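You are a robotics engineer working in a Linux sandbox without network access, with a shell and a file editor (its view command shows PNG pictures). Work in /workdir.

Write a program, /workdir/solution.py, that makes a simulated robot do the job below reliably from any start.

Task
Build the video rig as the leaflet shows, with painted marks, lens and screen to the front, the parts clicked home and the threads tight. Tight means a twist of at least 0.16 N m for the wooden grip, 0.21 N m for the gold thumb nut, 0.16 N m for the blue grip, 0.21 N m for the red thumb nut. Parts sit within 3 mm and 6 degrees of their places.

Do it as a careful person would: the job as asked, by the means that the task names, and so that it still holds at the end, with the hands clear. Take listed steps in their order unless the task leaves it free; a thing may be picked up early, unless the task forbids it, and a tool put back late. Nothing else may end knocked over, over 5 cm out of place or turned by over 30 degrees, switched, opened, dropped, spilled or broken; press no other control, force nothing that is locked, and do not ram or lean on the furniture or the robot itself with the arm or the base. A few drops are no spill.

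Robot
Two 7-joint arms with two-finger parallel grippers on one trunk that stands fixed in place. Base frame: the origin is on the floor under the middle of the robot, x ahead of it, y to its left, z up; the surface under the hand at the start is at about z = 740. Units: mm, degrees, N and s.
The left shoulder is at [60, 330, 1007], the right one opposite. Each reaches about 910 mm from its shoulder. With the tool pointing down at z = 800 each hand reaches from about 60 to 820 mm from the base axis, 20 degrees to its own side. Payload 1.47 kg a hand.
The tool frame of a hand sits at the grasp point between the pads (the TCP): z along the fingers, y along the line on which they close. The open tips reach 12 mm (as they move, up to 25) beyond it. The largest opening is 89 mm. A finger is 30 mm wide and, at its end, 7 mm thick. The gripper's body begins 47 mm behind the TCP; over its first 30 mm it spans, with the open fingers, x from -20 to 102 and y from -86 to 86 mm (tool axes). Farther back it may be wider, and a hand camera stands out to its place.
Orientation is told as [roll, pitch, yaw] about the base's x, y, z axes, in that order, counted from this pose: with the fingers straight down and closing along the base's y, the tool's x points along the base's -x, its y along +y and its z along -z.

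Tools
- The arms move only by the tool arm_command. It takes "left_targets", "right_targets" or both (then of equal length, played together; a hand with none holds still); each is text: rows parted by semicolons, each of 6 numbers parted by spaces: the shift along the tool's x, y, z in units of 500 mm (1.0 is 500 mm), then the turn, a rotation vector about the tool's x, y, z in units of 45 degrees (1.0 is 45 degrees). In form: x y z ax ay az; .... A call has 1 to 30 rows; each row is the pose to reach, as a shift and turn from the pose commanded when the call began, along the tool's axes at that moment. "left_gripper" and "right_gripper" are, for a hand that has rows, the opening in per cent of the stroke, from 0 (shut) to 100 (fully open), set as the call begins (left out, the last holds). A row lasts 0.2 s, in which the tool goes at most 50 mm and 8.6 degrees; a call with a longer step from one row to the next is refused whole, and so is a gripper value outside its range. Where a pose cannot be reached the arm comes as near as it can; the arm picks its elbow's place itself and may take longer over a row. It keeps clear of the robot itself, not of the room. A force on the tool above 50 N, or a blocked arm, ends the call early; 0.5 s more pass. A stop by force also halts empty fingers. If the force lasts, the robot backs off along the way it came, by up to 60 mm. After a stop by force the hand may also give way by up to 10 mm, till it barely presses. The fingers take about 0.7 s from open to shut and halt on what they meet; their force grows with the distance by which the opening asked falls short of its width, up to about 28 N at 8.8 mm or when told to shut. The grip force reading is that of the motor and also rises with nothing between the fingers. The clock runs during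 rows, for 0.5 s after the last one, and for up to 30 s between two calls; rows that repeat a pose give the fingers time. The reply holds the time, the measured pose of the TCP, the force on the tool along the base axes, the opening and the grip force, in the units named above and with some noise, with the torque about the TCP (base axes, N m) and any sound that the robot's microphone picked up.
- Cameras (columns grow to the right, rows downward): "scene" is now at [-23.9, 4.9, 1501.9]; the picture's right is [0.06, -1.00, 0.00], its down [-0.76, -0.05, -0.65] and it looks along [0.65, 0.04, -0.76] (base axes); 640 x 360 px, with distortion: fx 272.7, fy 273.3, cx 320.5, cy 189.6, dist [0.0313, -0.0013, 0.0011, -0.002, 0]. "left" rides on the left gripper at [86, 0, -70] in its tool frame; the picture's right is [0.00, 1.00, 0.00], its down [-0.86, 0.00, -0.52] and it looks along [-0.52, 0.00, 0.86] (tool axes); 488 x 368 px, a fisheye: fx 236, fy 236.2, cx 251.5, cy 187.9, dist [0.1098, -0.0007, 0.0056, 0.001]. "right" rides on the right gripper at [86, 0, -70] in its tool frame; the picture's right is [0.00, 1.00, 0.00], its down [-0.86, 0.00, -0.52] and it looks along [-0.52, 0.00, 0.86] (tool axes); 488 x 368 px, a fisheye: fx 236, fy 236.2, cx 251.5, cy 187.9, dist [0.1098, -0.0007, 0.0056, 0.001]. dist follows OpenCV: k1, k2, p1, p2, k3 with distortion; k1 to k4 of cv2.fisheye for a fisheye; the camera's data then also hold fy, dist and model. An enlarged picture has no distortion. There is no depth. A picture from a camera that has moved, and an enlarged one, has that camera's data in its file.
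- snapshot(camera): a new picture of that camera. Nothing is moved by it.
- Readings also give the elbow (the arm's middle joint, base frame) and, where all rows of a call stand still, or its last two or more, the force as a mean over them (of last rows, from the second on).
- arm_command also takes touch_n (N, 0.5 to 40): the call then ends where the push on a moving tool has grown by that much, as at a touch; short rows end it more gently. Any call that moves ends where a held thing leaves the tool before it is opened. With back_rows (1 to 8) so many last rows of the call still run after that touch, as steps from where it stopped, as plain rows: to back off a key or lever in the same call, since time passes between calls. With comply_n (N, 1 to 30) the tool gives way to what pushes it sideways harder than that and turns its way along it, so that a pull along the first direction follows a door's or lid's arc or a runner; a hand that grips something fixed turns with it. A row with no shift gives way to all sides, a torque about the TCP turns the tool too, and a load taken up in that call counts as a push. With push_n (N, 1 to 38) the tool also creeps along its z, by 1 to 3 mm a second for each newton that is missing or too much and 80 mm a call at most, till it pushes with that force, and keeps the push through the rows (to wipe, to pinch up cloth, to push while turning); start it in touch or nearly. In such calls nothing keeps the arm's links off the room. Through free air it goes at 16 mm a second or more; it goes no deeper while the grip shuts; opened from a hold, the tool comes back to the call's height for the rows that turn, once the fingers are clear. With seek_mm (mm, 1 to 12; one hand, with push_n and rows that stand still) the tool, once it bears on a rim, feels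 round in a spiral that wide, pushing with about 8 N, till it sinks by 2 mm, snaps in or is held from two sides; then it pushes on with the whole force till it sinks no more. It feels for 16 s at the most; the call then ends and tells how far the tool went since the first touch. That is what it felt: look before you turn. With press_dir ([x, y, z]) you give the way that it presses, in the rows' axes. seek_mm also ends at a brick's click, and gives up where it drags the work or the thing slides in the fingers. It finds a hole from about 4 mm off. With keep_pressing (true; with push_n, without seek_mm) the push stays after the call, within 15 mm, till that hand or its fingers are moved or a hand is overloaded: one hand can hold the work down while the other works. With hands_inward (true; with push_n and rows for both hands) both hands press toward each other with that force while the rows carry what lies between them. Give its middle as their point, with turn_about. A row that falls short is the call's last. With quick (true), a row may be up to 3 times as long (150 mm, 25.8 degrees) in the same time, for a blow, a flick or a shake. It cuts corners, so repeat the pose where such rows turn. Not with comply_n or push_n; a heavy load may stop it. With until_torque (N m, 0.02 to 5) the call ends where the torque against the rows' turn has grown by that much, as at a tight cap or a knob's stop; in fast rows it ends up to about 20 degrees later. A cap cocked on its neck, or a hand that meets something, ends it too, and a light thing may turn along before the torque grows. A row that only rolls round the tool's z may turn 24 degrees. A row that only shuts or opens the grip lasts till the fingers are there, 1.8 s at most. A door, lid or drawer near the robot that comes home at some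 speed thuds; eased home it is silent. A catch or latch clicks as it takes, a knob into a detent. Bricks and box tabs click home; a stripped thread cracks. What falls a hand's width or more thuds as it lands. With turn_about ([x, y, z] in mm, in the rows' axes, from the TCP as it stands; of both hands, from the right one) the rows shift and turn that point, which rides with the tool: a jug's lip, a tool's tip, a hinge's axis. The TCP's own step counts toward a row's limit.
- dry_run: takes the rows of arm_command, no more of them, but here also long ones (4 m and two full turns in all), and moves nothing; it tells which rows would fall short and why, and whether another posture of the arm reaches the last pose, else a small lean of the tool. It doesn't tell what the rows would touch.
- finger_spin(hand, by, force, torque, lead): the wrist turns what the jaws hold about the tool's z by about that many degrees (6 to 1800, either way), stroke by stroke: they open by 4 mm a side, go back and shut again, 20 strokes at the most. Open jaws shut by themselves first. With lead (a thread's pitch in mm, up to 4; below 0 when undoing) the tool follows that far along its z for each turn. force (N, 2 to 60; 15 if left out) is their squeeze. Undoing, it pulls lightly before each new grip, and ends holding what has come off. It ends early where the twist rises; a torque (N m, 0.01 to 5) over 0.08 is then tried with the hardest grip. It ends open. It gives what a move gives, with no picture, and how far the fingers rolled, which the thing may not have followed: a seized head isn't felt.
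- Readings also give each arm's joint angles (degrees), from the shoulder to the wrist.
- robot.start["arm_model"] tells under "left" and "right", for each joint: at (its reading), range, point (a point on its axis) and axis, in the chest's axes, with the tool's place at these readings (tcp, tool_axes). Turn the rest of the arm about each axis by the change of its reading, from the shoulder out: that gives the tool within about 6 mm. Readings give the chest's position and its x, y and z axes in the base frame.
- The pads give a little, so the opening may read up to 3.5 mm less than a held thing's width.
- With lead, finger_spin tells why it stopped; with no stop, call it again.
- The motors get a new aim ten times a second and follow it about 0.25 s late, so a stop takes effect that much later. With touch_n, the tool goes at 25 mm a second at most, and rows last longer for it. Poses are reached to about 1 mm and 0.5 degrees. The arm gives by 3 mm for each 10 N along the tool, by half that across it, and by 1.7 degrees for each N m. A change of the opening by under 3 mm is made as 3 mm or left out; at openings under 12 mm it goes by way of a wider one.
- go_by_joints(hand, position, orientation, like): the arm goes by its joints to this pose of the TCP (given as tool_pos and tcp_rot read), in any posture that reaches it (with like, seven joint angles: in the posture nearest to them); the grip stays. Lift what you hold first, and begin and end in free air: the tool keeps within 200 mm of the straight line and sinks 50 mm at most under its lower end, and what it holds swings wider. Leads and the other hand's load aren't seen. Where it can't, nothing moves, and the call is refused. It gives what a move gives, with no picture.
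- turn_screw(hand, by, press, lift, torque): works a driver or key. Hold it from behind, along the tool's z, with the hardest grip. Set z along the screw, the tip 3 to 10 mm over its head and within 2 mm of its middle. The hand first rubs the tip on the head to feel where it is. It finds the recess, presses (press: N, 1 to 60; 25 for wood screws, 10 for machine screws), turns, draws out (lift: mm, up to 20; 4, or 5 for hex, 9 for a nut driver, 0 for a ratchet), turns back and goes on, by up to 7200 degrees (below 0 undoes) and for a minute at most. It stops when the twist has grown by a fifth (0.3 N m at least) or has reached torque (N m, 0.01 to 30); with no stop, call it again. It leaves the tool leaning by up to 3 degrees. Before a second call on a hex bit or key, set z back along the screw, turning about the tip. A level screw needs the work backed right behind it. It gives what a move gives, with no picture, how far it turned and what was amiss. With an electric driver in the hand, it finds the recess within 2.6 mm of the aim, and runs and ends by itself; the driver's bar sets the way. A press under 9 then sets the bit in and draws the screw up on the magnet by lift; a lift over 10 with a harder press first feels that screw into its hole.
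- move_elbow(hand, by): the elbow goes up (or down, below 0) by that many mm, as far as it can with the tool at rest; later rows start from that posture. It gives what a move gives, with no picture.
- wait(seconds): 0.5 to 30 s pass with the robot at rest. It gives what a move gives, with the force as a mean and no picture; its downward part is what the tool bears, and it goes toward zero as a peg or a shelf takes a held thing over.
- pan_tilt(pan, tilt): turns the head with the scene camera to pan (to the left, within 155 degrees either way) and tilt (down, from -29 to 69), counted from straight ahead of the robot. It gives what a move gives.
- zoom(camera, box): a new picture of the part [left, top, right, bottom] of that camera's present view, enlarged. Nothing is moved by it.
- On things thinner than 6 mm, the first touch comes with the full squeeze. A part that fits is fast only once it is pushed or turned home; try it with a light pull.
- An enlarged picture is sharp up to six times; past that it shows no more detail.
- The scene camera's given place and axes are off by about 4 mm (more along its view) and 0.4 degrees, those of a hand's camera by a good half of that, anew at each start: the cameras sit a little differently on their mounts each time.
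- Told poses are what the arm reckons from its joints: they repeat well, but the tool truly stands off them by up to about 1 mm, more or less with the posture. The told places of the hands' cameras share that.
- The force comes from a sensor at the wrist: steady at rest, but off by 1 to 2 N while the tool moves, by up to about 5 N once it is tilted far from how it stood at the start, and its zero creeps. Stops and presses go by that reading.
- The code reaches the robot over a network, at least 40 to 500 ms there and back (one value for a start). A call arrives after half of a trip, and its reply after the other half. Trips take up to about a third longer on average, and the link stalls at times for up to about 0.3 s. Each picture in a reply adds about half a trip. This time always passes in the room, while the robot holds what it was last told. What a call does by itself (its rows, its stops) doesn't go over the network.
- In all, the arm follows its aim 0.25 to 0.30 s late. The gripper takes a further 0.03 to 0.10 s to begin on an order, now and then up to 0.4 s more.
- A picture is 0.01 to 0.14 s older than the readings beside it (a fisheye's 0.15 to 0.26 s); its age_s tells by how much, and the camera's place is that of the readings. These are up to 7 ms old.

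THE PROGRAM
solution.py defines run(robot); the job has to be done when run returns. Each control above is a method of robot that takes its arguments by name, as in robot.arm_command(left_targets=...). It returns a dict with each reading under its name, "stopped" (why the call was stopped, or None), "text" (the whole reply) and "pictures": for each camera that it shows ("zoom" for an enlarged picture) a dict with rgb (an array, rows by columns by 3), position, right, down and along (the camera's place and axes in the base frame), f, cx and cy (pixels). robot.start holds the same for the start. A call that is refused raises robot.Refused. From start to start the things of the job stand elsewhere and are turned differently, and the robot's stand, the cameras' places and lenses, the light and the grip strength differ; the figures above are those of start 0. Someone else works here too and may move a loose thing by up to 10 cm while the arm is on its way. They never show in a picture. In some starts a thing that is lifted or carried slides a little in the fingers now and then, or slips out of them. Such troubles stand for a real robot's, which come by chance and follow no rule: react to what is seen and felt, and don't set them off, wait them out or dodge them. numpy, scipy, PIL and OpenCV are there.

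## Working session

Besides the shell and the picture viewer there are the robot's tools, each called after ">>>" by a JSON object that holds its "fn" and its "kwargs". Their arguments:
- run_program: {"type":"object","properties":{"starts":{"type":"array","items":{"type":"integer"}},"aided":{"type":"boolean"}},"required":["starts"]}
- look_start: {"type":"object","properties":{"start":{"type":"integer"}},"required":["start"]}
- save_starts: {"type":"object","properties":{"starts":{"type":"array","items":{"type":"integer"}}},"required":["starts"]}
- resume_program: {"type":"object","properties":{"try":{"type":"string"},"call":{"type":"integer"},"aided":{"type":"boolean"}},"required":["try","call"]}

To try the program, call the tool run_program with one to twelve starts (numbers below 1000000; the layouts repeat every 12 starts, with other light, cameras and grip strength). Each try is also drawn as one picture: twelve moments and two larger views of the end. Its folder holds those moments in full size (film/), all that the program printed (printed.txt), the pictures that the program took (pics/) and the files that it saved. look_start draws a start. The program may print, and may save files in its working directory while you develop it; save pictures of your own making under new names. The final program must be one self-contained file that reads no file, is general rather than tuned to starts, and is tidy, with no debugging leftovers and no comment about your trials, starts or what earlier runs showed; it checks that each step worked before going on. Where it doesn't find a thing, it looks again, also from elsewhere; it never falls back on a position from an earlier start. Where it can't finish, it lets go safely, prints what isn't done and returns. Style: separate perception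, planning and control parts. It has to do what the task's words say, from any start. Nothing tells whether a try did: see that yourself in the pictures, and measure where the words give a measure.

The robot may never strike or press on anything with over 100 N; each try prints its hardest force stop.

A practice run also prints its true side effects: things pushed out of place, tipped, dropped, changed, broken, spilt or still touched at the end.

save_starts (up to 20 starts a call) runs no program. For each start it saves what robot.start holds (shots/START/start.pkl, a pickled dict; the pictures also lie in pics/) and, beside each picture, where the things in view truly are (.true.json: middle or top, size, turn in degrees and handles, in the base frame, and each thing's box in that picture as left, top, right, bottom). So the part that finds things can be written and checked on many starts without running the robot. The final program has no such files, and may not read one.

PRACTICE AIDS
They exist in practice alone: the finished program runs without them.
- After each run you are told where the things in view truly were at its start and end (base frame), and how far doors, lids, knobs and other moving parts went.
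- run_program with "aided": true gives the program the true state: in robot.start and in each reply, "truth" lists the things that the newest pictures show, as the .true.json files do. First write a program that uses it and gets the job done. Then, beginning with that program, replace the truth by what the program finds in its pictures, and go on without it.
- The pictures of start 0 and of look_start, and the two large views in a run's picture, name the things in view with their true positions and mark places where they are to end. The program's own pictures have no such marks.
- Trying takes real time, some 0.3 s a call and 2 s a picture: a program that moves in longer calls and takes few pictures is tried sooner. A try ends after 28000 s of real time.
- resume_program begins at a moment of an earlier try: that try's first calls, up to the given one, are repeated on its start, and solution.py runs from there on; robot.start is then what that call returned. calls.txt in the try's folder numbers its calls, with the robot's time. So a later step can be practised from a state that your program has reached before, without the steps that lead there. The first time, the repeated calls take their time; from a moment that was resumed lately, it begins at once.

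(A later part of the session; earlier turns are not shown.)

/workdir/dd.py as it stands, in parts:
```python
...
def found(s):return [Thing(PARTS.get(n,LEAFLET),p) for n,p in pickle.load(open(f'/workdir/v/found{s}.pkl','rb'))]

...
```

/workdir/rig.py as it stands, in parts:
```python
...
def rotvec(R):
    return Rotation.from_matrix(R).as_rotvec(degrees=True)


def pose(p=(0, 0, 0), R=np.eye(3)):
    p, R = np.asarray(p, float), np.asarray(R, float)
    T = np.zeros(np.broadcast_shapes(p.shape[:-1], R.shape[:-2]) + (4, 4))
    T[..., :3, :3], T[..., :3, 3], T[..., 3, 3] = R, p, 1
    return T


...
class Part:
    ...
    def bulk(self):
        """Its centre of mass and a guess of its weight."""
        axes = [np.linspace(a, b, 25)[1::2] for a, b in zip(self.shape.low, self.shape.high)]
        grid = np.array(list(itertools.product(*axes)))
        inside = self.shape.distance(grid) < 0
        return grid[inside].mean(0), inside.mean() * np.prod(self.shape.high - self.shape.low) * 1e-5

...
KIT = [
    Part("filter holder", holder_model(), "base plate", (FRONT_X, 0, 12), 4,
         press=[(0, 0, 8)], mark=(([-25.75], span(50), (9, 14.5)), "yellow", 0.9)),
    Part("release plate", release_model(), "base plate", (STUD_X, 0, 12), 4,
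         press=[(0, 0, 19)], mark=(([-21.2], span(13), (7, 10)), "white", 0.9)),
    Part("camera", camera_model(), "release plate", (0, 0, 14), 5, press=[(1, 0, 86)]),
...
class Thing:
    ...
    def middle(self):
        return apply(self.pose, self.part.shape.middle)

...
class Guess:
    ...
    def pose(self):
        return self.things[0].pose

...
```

View /workdir/start0/pics/000_scene.png

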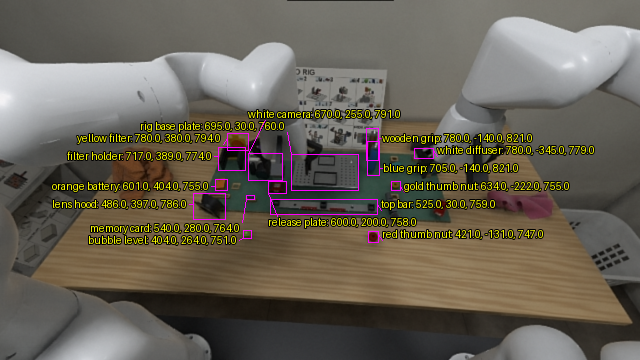

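```bash
cd /workdir; cat dev0.py | head -80; cat sheet.py; ls runs | head -50; ls v | head -100; cat > /tmp/l.py <<'E'
import sys;sys.path.insert(0,'/workdir')
from dd import *
for s in (12,15,21):
    print(s)
    for t in found(s):
        print('  %-14s'%t.part.name[:14],t.middle.round(),'up',t.pose[2,:3].round(2),'yaw',rotvec(t.pose[:3,:3])[2].round())
for p in KIT: print(p.name,[(d.round(2),round(l)) for d,l in p.faces],p.bulk[0].round(),round(p.bulk[1],2))
E
python3 /tmp/l.py
```

```text
import numpy as np, time, pickle
from scipy.spatial.transform import Rotation as Rot
np.set_printoptions(precision=2,suppress=True,linewidth=160)
R0=np.diag([-1.,1.,-1.])
def rpy2R(r): return Rot.from_euler('xyz',r,degrees=True).as_matrix()@R0
def R2rpy(R): return Rot.from_matrix(R@R0.T).as_euler('xyz',degrees=True)
CAMP=np.array([86,0,-70.]);CAMR=np.array([[0,1,0],[-0.8555,0,-0.5178],[-0.5178,0,0.8555]]).T
class D:
    def __init__(s,robot):
        s.r=robot; s.last=robot.start; s.cmd={h:s.meas(h) for h in('left','right')}; s.n=0; s.shots=[]
    def meas(s,h): return np.array(s.last[h+'_tool_pos']),rpy2R(s.last[h+'_tcp_rot'])
    def goj(s,h,p,R,**k):
        s.last=s.r.go_by_joints(hand=h,position=[float(x) for x in p],orientation=[float(x) for x in R2rpy(R)],**k); s.cmd[h]=(np.array(p,float),R); return s.last
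    def move(s,h,p,R=None,step=45,astep=8,grip=None,hold=0,**k):
        p0,Q0=s.cmd[h]; R=Q0 if R is None else R; p=np.array(p,float)
        d=Q0.T@(p-p0); w=np.degrees(Rot.from_matrix(Q0.T@R).as_rotvec())
        n=int(max(1,np.ceil(np.linalg.norm(d)/step),np.ceil(np.linalg.norm(w)/astep)))
        rows=[np.r_[d*i/n/500,w*i/n/45] for i in list(range(1,n+1))+[n]*hold]
        a={h+'_targets':';'.join(' '.join('%.6f'%x for x in r) for r in rows)}
        if grip is not None:a[h+'_gripper']=grip
        s.last=s.r.arm_command(**a,**k); s.cmd[h]=(p,R)
        if s.last['stopped']: s.cmd[h]=s.meas(h)
        return s.last
    def brief(s,h,tag=''):
        l=s.last
        print(tag,'t',l['t'],l[h+'_tool_pos'],l[h+'_tcp_rot'],'F',l[h+'_contact_force'],l[h+'_ft_torque'],'w',l[h+'_gripper_width'],l[h+'_grasp_force'],'stop',l['stopped'],flush=True)
    def extra(s):
        keys=('t:','left_','right_','chest','head')
        return [x for x in s.last['text'].split('\n') if not x.startswith(keys)]
def lookpose(target,dist,az,el,flip=False):
    """tool pose whose camera looks at target from azimuth az (direction of view), el degrees down"""
    a,e=np.radians([az,el]); al=np.array([np.cos(a)*np.cos(e),np.sin(a)*np.cos(e),-np.sin(e)])
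    right=np.array([-np.sin(a),np.cos(a),0])*(-1 if flip else 1); down=np.cross(al,right)
    C=np.c_[right,down,al]; R=Rot.from_matrix(C@CAMR.T).as_matrix()
    return np.array(target)-dist*al-R@CAMP,R
def proj(pic,P):
    P=np.atleast_2d(P)-pic['position']; x,y,z=P@pic['right'],P@pic['down'],P@pic['along']
    m=pic.get('model'); fy=pic.get('fy',pic['f'])
    if m=='fisheye':
        r=np.hypot(x,y)+1e-9; th=np.arctan2(r,z); k=pic['dist']; td=th*(1+k[0]*th**2+k[1]*th**4+k[2]*th**6+k[3]*th**8); a,b=td*x/r,td*y/r
    elif m=='radial':
        a,b=x/z,y/z; k=pic['dist']; r2=a*a+b*b; g=1+k[0]*r2+k[1]*r2*r2; a,b=a*g+2*k[2]*a*b+k[3]*(r2+2*a*a),b*g+k[2]*(r2+2*b*b)+2*k[3]*a*b
    else: a,b=x/z,y/z
    return np.c_[pic['cx']+pic['f']*a,pic['cy']+fy*b]
import dkin
PARK={'left':[62.3,-72.9,-51.4,119.3,-53.3,112.1,-165.1],'right':[62.2,-72.9,-51.1,119.5,-53.6,112.0,-164.9]}
def park(d,h):
    p,R=dkin.fk(h,PARK[h])[:2]; d.goj(h,p,R,like=PARK[h])
def campic(d,h):
    p,R=d.meas(h);C=R@CAMR;b=d.r.start['pictures'][h]
    return dict(b,position=p+R@CAMP,right=C[:,0],down=C[:,1],along=C[:,2])
def shoot(d,h,target,rad,tag):
    c=campic(d,h);u=proj(c,np.array(target,float))[0];r=max(40,236*rad/np.linalg.norm(c['position']-target))
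    pic=d.r.zoom(camera=h,box=[int(max(0,u[0]-r)),int(max(0,u[1]-r)),int(min(488,u[0]+r)),int(min(368,u[1]+r))])['pictures']['zoom']
    pic=dict(pic,tag=tag,cam=h,target=np.array(target,float),last={k:v for k,v in d.last.items() if k not in('pictures','text')});d.shots.append(pic);return pic
def view(d,h,target,rad,tag,dist,az,el,flips=(False,True)):
    for flip in flips:
        p,R=lookpose(target,dist,az,el,flip);q=dkin.best(h,p,R)
        if q is not None and q[3]>32:break
    else: print('noik',tag,az,el);return
    try:
        p0,Q0=d.cmd[h]
        if p0[2]<1000:
            up=np.array([p0[0]-30,p0[1],1020]);d.move(h,up)
        up=np.array([p[0]-30,p[1],max(p[2],1020)]);q=dkin.best(h,up,R)
        if q is None: print('noup',tag,az,el);return
        d.goj(h,up,R,like=[float(x) for x in q]);d.move(h,p,R,hold=2)
    except d.r.Refused as e: print('refused',tag,az,el,e);return
    return shoot(d,h,target,rad,tag)
def goq(d,h,p,R):
    q=dkin.best(h,np.array(p,float),R); d.goj(h,p,R,like=[float(x) for x in q])
def rz(a):return Rot.from_euler('z',a,degrees=True).as_matrix()
def ry(a):return Rot.from_euler('y',a,degrees=True).as_matrix()
def tip(w):return 25.3-55*(1-np.sqrt(1-((w/2-9)/55)**2))
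def say(d,h,tag):
    l=d.last;print("%-10s"%tag,l[h+"_tool_pos"],l[h+'_tcp_rot'],'F',l[h+'_contact_force'],l[h+'_ft_torque'],'w',l[h+'_gripper_width'],l[h+'_grasp_force'],[x[:16] if "changed by as much" in x else x[:200] for x in d.extra() if 'joints allow' not in x],flush=True)
def tru(d,n):
    r=d.r.snapshot(camera='scene');t=[t for t in r['truth'] if t['name']==n]
    print('   TRUE',n,[(x['centre'],x['yaw'],x['tilt'],{k:v for k,v in x.items() if k not in('name','centre','size','yaw','tilt','foot_top_z','box')}) for x in t]);return np.array(t[0]['centre']) if t else None
import pickle,numpy as np,cv2,sys
def upright(p):
    im=p['rgb']
    return im[::-1,::-1] if p['down'][2]>0 else im
def sheet(ims,out,cols=4,size=440,g=0.65,labels=None):
    o=[]
    for k,im in enumerate(ims):
        s=size/max(im.shape[:2]);im=cv2.resize(np.ascontiguousarray(im),None,fx=s,fy=s,interpolation=cv2.INTER_AREA if s<1 else cv2.INTER_CUBIC)
        c=np.zeros((size,size,3),np.uint8);c[:im.shape[0],:im.shape[1]]=(255*(im/255.)**g).astype(np.uint8)[:size,:size]
        if labels:cv2.putText(c,str(labels[k]),(4,16),0,.5,(255,255,0),1)
        o.append(c)
    while len(o)%cols:o.append(o[0]*0)
    cv2.imwrite(out,np.vstack([np.hstack(o[i:i+cols]) for i in range(0,len(o),cols)])[...,::-1])
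if __name__=='__main__':
    S=pickle.load(open(sys.argv[1],'rb'));idx=[i for i,p in enumerate(S) if p['tag'] in sys.argv[3:]]
    sheet([upright(S[i]) for i in idx],sys.argv[2],labels=[f"{i} {S[i]['tag']}" for i in idx])
002_start1
003_start0
004_start0
005_start0
005_start1
005_start10
005_start11
005_start2
005_start3
005_start4
005_start5
005_start6
005_start7
005_start8
005_start9
006_start5
007_start2
008_start0
009_start0
010_start0
011_start0
012_start12
012_start13
012_start14
012_start15
012_start16
012_start17
012_start18
012_start19
012_start20
012_start21
012_start22
012_start23
a.png
b.png
c.png
c12.png
c13.png
c14.png
c15.png
c16.png
c17.png
c18.png
c19.png
c20.png
c21.png
c22.png
c23.png
f12.png
f13.png
f14.png
f15.png
f16.png
f17.png
f18.png
f19.png
f20.png
f21.png
f22.png
f23.png
found12.pkl
found13.pkl
found14.pkl
found15.pkl
found16.pkl
found17.pkl
found18.pkl
found19.pkl
found20.pkl
found21.pkl
found22.pkl
found23.pkl
ground12.pkl
ground13.pkl
ground14.pkl
ground15.pkl
ground16.pkl
ground17.pkl
ground18.pkl
ground19.pkl
ground20.pkl
ground21.pkl
ground22.pkl
ground23.pkl
m0.png
m1.png
mounts12.pkl
mounts13.pkl
mounts14.pkl
mounts15.pkl
mounts16.pkl
mounts17.pkl
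mounts18.pkl
mounts19.pkl
mounts20.pkl
mounts21.pkl
mounts22.pkl
mounts23.pkl
o1.txt
o2.txt
12
  base plate     [695.  30. 762.] up [-0.  0.  1.] yaw -0.0
  leaflet        [917.  29. 870.] up [-0.  0.  1.] yaw -0.0
  top bar        [526.  30. 756.] up [-0. -0.  1.] yaw -0.0
  release plate  [599. 200. 758.] up [-0. -0.  1.] yaw -0.0
  filter holder  [718. 389. 774.] up [1. 0. 0.] yaw 3.0
  teal battery   [ 727. -234.  753.] up [-1.   -0.02 -0.01] yaw 83.0
  mic mount      [ 532. -358.  761.] up [ 0.01 -0.06  1.  ] yaw -30.0
  orange battery [602. 404. 756.] up [-1.  0.  0.] yaw 7.0
  camera         [670. 255. 791.] up [0. 0. 1.] yaw -0.0
  LED light      [ 850. -351.  762.] up [ 1.   -0.    0.01] yaw 121.0
  blue grip      [ 705. -140.  821.] up [0. 0. 1.] yaw 93.0
  gold thumb nut [ 635. -222.  753.] up [-0.04  0.02  1.  ] yaw -114.0
  monitor        [ 700. -345.  785.] up [0.01 0.01 1.  ] yaw -0.0
  red thumb nut  [ 421. -131.  748.] up [-0. -0.  1.] yaw -139.0
  purple filter  [781. 270. 794.] up [ 0. -0.  1.] yaw -0.0
  bubble level   [404. 264. 751.] up [-0. -0.  1.] yaw 101.0
  wooden grip    [ 780. -140.  821.] up [-0. -0.  1.] yaw 18.0
  diffuser       [ 779. -345.  779.] up [0. 0. 1.] yaw -0.0
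  lens hood      [487. 396. 786.] up [-0.2  -0.01  0.98] yaw 156.0
  memory card    [540. 279. 764.] up [0. 0. 1.] yaw 0.0
  yellow filter  [783. 381. 794.] up [-0.  0.  1.] yaw 180.0
  microphone     [ 528. -199.  762.] up [ 0.03 -0.02  1.  ] yaw 10.0
15
  base plate     [696.  80. 762.] up [-0.  0.  1.] yaw 0.0
  leaflet        [921.  40. 871.] up [0. 0. 1.] yaw -0.0
  release plate  [600. 249. 757.] up [-0. -0.  1.] yaw 0.0
  filter holder  [689. 445. 787.] up [0. 0. 1.] yaw 1.0
  lens hood      [603. 466. 787.] up [ 0.16 -0.    0.99] yaw -155.0
  mic mount      [ 555. -313.  764.] up [ 0.   -0.01  1.  ] yaw 29.0
  camera         [670. 305. 791.] up [0. 0. 1.] yaw 0.0
  blue grip      [705. -90. 822.] up [-0. -0.  1.] yaw 37.0
  red thumb nut  [ 521. -133.  756.] up [-0.  0.  1.] yaw -90.0
  yellow filter  [782. 431. 792.] up [0.04 0.01 1.  ] yaw -0.0
  gold thumb nut [635. -85. 756.] up [-0.  0.  1.] yaw -111.0
  LED light      [ 747. -165.  782.] up [-0. -0.  1.] yaw 175.0
  orange battery [568. 378. 754.] up [-1.    0.07 -0.01] yaw -62.0
  teal battery   [ 859. -229.  748.] up [ 1. -0. -0.] yaw -106.0
  monitor        [ 700. -294.  788.] up [0.   0.01 1.  ] yaw -1.0
  diffuser       [ 780. -294.  779.] up [-0. -0.  1.] yaw -180.0
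  purple filter  [780. 320. 794.] up [0. 0. 1.] yaw 0.0
  bubble level   [396. 340. 749.] up [-0.04 -0.01  1.  ] yaw -158.0
  wooden grip    [780. -90. 822.] up [ 0. -0.  1.] yaw 85.0
  top bar        [465. 127. 754.] up [-0.11  0.02  0.99] yaw -171.0
  microphone     [ 589. -234.  765.] up [ 0. -0.  1.] yaw 0.0
  memory card    [542. 330. 763.] up [0.09 0.09 0.99] yaw 3.0
21
  base plate     [690. 118. 761.] up [-0.  0.  1.] yaw 0.0
  leaflet        [916. 132. 870.] up [ 0.   -0.01  1.  ] yaw -0.0
  release plate  [595. 287. 758.] up [-0. -0.  1.] yaw 0.0
  filter holder  [660. 491. 772.] up [1.   0.01 0.01] yaw -71.0
  blue grip      [681. -52. 821.] up [-0. -0.  1.] yaw 130.0
  mic mount      [ 560. -267.  763.] up [0. 0. 1.] yaw 17.0
  top bar        [440. 134. 754.] up [ 0.05 -0.02  1.  ] yaw 33.0
  red thumb nut  [ 604. -121.  756.] up [-0.  0.  1.] yaw -88.0
  camera         [691. 354. 791.] up [0. 0. 1.] yaw 16.0
  yellow filter  [777. 469. 792.] up [0.03 0.01 1.  ] yaw -0.0
  teal battery   [ 859. -205.  748.] up [-1. -0.  0.] yaw 69.0
  gold thumb nut [630. -47. 756.] up [-0.  0.  1.] yaw -132.0
  orange battery [522. 487. 770.] up [0. 0. 1.] yaw 9.0
  bubble level   [364. 454. 751.] up [-0.  0.  1.] yaw -53.0
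  monitor        [ 694. -256.  787.] up [0.01 0.01 1.  ] yaw -0.0
  LED light      [ 695. -123.  769.] up [ 1. -0.  0.] yaw 93.0
  microphone     [ 568. -180.  763.] up [0.03 0.   1.  ] yaw 1.0
  diffuser       [ 775. -257.  779.] up [-0.  0.  1.] yaw -180.0
  wooden grip    [774. -52. 821.] up [0. 0. 1.] yaw 94.0
  purple filter  [775. 357. 794.] up [-0.  0.  1.] yaw 180.0
  lens hood      [483. 388. 783.] up [-0.05 -0.    1.  ] yaw 167.0
  memory card    [534. 367. 764.] up [-0. -0.  1.] yaw -179.0
filter holder [(array([-1.,  0.,  0.]), 51), (array([1., 0., 0.]), 50), (array([ 0.,  0., -1.]), 39), (array([ 0., -1.,  0.]), 34), (array([0., 1., 0.]), 34), (array([0., 0., 1.]), 29)] [-0.  0. 31.] 0.96
release plate [(array([ 0.,  0., -1.]), 71), (array([0., 0., 1.]), 31), (array([-1.,  0.,  0.]), 17), (array([1., 0., 0.]), 17), (array([ 0., -1.,  0.]), 13), (array([0., 1., 0.]), 13)] [0. 0. 7.] 0.33
camera [(array([ 1.  ,  0.  , -0.01]), 47), (array([-1.,  0.,  0.]), 25), (array([ 0.,  0., -1.]), 16), (array([-0.6, -0.8,  0. ]), 15), (array([-0.65,  0.76,  0.  ]), 12), (array([ 0., -1.,  0.]), 10), (array([0., 1., 0.]), 10), (array([-0.44,  0.  ,  0.9 ]), 7), (array([-0.45, -0.27,  0.85]), 5), (array([-0.45,  0.27,  0.85]), 5), (array([0.49, 0.  , 0.87]), 5), (array([-0.25,  0.97,  0.  ]), 2)] [-10.  -0.  33.] 3.85
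orange battery [(array([-1.,  0.,  0.]), 64), (array([1., 0., 0.]), 64), (array([ 0., -1.,  0.]), 26), (array([0., 1., 0.]), 26), (array([0., 0., 1.]), 18), (array([ 0.,  0., -1.]), 18)] [ 0.  0. 22.] 0.19
bubble level [(array([0., 0., 1.]), 47), (array([-1.,  0.,  0.]), 31), (array([ 0.,  0., -1.]), 29)] [-0. -0. 12.] 0.08
memory card [(array([-1.,  0.,  0.]), 85), (array([1., 0., 0.]), 85), (array([ 0., -1.,  0.]), 5), (array([0., 1., 0.]), 5), (array([0., 0., 1.]), 4), (array([ 0.,  0., -1.]), 4)] [ 0. -0. 16.] 0.02
purple filter [(array([-1.,  0.,  0.]), 86), (array([ 0., -1.,  0.]), 4), (array([ 0.,  0., -1.]), 3), (array([0., 0., 1.]), 3)] [-0. -0. 41.] 0.25
yellow filter [(array([-1.,  0.,  0.]), 86), (array([ 0., -1.,  0.]), 4), (array([ 0.,  0., -1.]), 3), (array([0., 0., 1.]), 3)] [-0. -0. 41.] 0.25
lens hood [(array([-1.,  0.,  0.]), 63), (array([1., 0., 0.]), 55), (array([ 0.1 , -0.99,  0.  ]), 28), (array([0.1 , 0.99, 0.  ]), 28), (array([-0.11,  0.  , -0.99]), 20), (array([-0.26,  0.  ,  0.96]), 12), (array([-0.13,  0.53,  0.84]), 5), (array([-0.13, -0.53,  0.84]), 5)] [-20.   0.  40.] 1.24
wooden grip [(array([ 0.,  0., -1.]), 11), (array([ 0.79, -0.61,  0.  ]), 7)] [-0. -0. 63.] 0.79
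blue grip [(array([ 0.,  0., -1.]), 11), (array([ 0.79, -0.61,  0.  ]), 7)] [-0. -0. 63.] 0.79
top bar [(array([ 0.,  0., -1.]), 69), (array([0., 0., 1.]), 33), (array([-1.,  0.,  0.]), 16), (array([1., 0., 0.]), 16)] [0. 0. 5.] 1.02
gold thumb nut [(array([0., 0., 1.]), 66), (array([ 0.,  0., -1.]), 50), (array([-0.61, -0.79,  0.  ]), 7)] [-0. -0.  8.] 0.09
red thumb nut [(array([0., 0., 1.]), 66), (array([ 0.,  0., -1.]), 50), (array([-0.61, -0.79,  0.  ]), 7)] [-0. -0.  8.] 0.09
mic mount [(array([0., 0., 1.]), 58), (array([ 0.  ,  0.91, -0.42]), 22), (array([ 0.  , -0.91, -0.42]), 22), (array([-0.64,  0.  , -0.77]), 20), (array([ 0.64,  0.  , -0.77]), 20), (array([ 0.,  0., -1.]), 20), (array([ 0., -1.,  0.]), 3), (array([0., 1., 0.]), 3)] [-0. -0. 19.] 0.11
LED light [(array([1., 0., 0.]), 47), (array([-1.,  0.,  0.]), 44), (array([0., 0., 1.]), 36), (array([ 0., -1.,  0.]), 28), (array([0., 1., 0.]), 28), (array([ 0.  ,  0.51, -0.86]), 15), (array([ 0.  , -0.51, -0.86]), 15), (array([ 0.,  0., -1.]), 5)] [-3.  0. 40.] 1.18
monitor [(array([-1.,  0.,  0.]), 73), (array([1., 0., 0.]), 73), (array([0., 0., 1.]), 15), (array([ 0., -1.,  0.]), 10), (array([0., 1., 0.]), 10), (array([ 0.  ,  0.46, -0.89]), 9), (array([ 0.  , -0.46, -0.89]), 9), (array([ 0.,  0., -1.]), 9)] [-0.  0. 45.] 0.8
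diffuser [(array([-1.,  0.,  0.]), 86), (array([ 0.,  0., -1.]), 4), (array([ 0., -1.,  0.]), 3), (array([ 0.  , -0.62,  0.79]), 3), (array([0., 0., 1.]), 3)] [-0. -0. 26.] 0.13
teal battery [(array([-1.,  0.,  0.]), 70), (array([1., 0., 0.]), 70), (array([ 0., -1.,  0.]), 20), (array([0., 1., 0.]), 20), (array([0., 0., 1.]), 17), (array([ 0.,  0., -1.]), 17)] [-0. -0. 24.] 0.27
microphone [(array([ 0.,  0., -1.]), 34), (array([ 0.05, -0.99, -0.09]), 12), (array([ 0.05,  0.99, -0.09]), 12), (array([0.05, 0.38, 0.92]), 9), (array([ 0.05, -0.38,  0.92]), 9), (array([1., 0., 0.]), 8), (array([-1.,  0.,  0.]), 6), (array([ 0.05, -0.13,  0.99]), 6), (array([0.05, 0.13, 0.99]), 6), (array([ 0.05, -0.98,  0.2 ]), 4), (array([0.05, 0.98, 0.2 ]), 4), (array([0.03, 0.61, 0.79]), 3), (array([ 0.03, -0.61,  0.79]), 3)] [-12.  -0.  15.] 0.54
```

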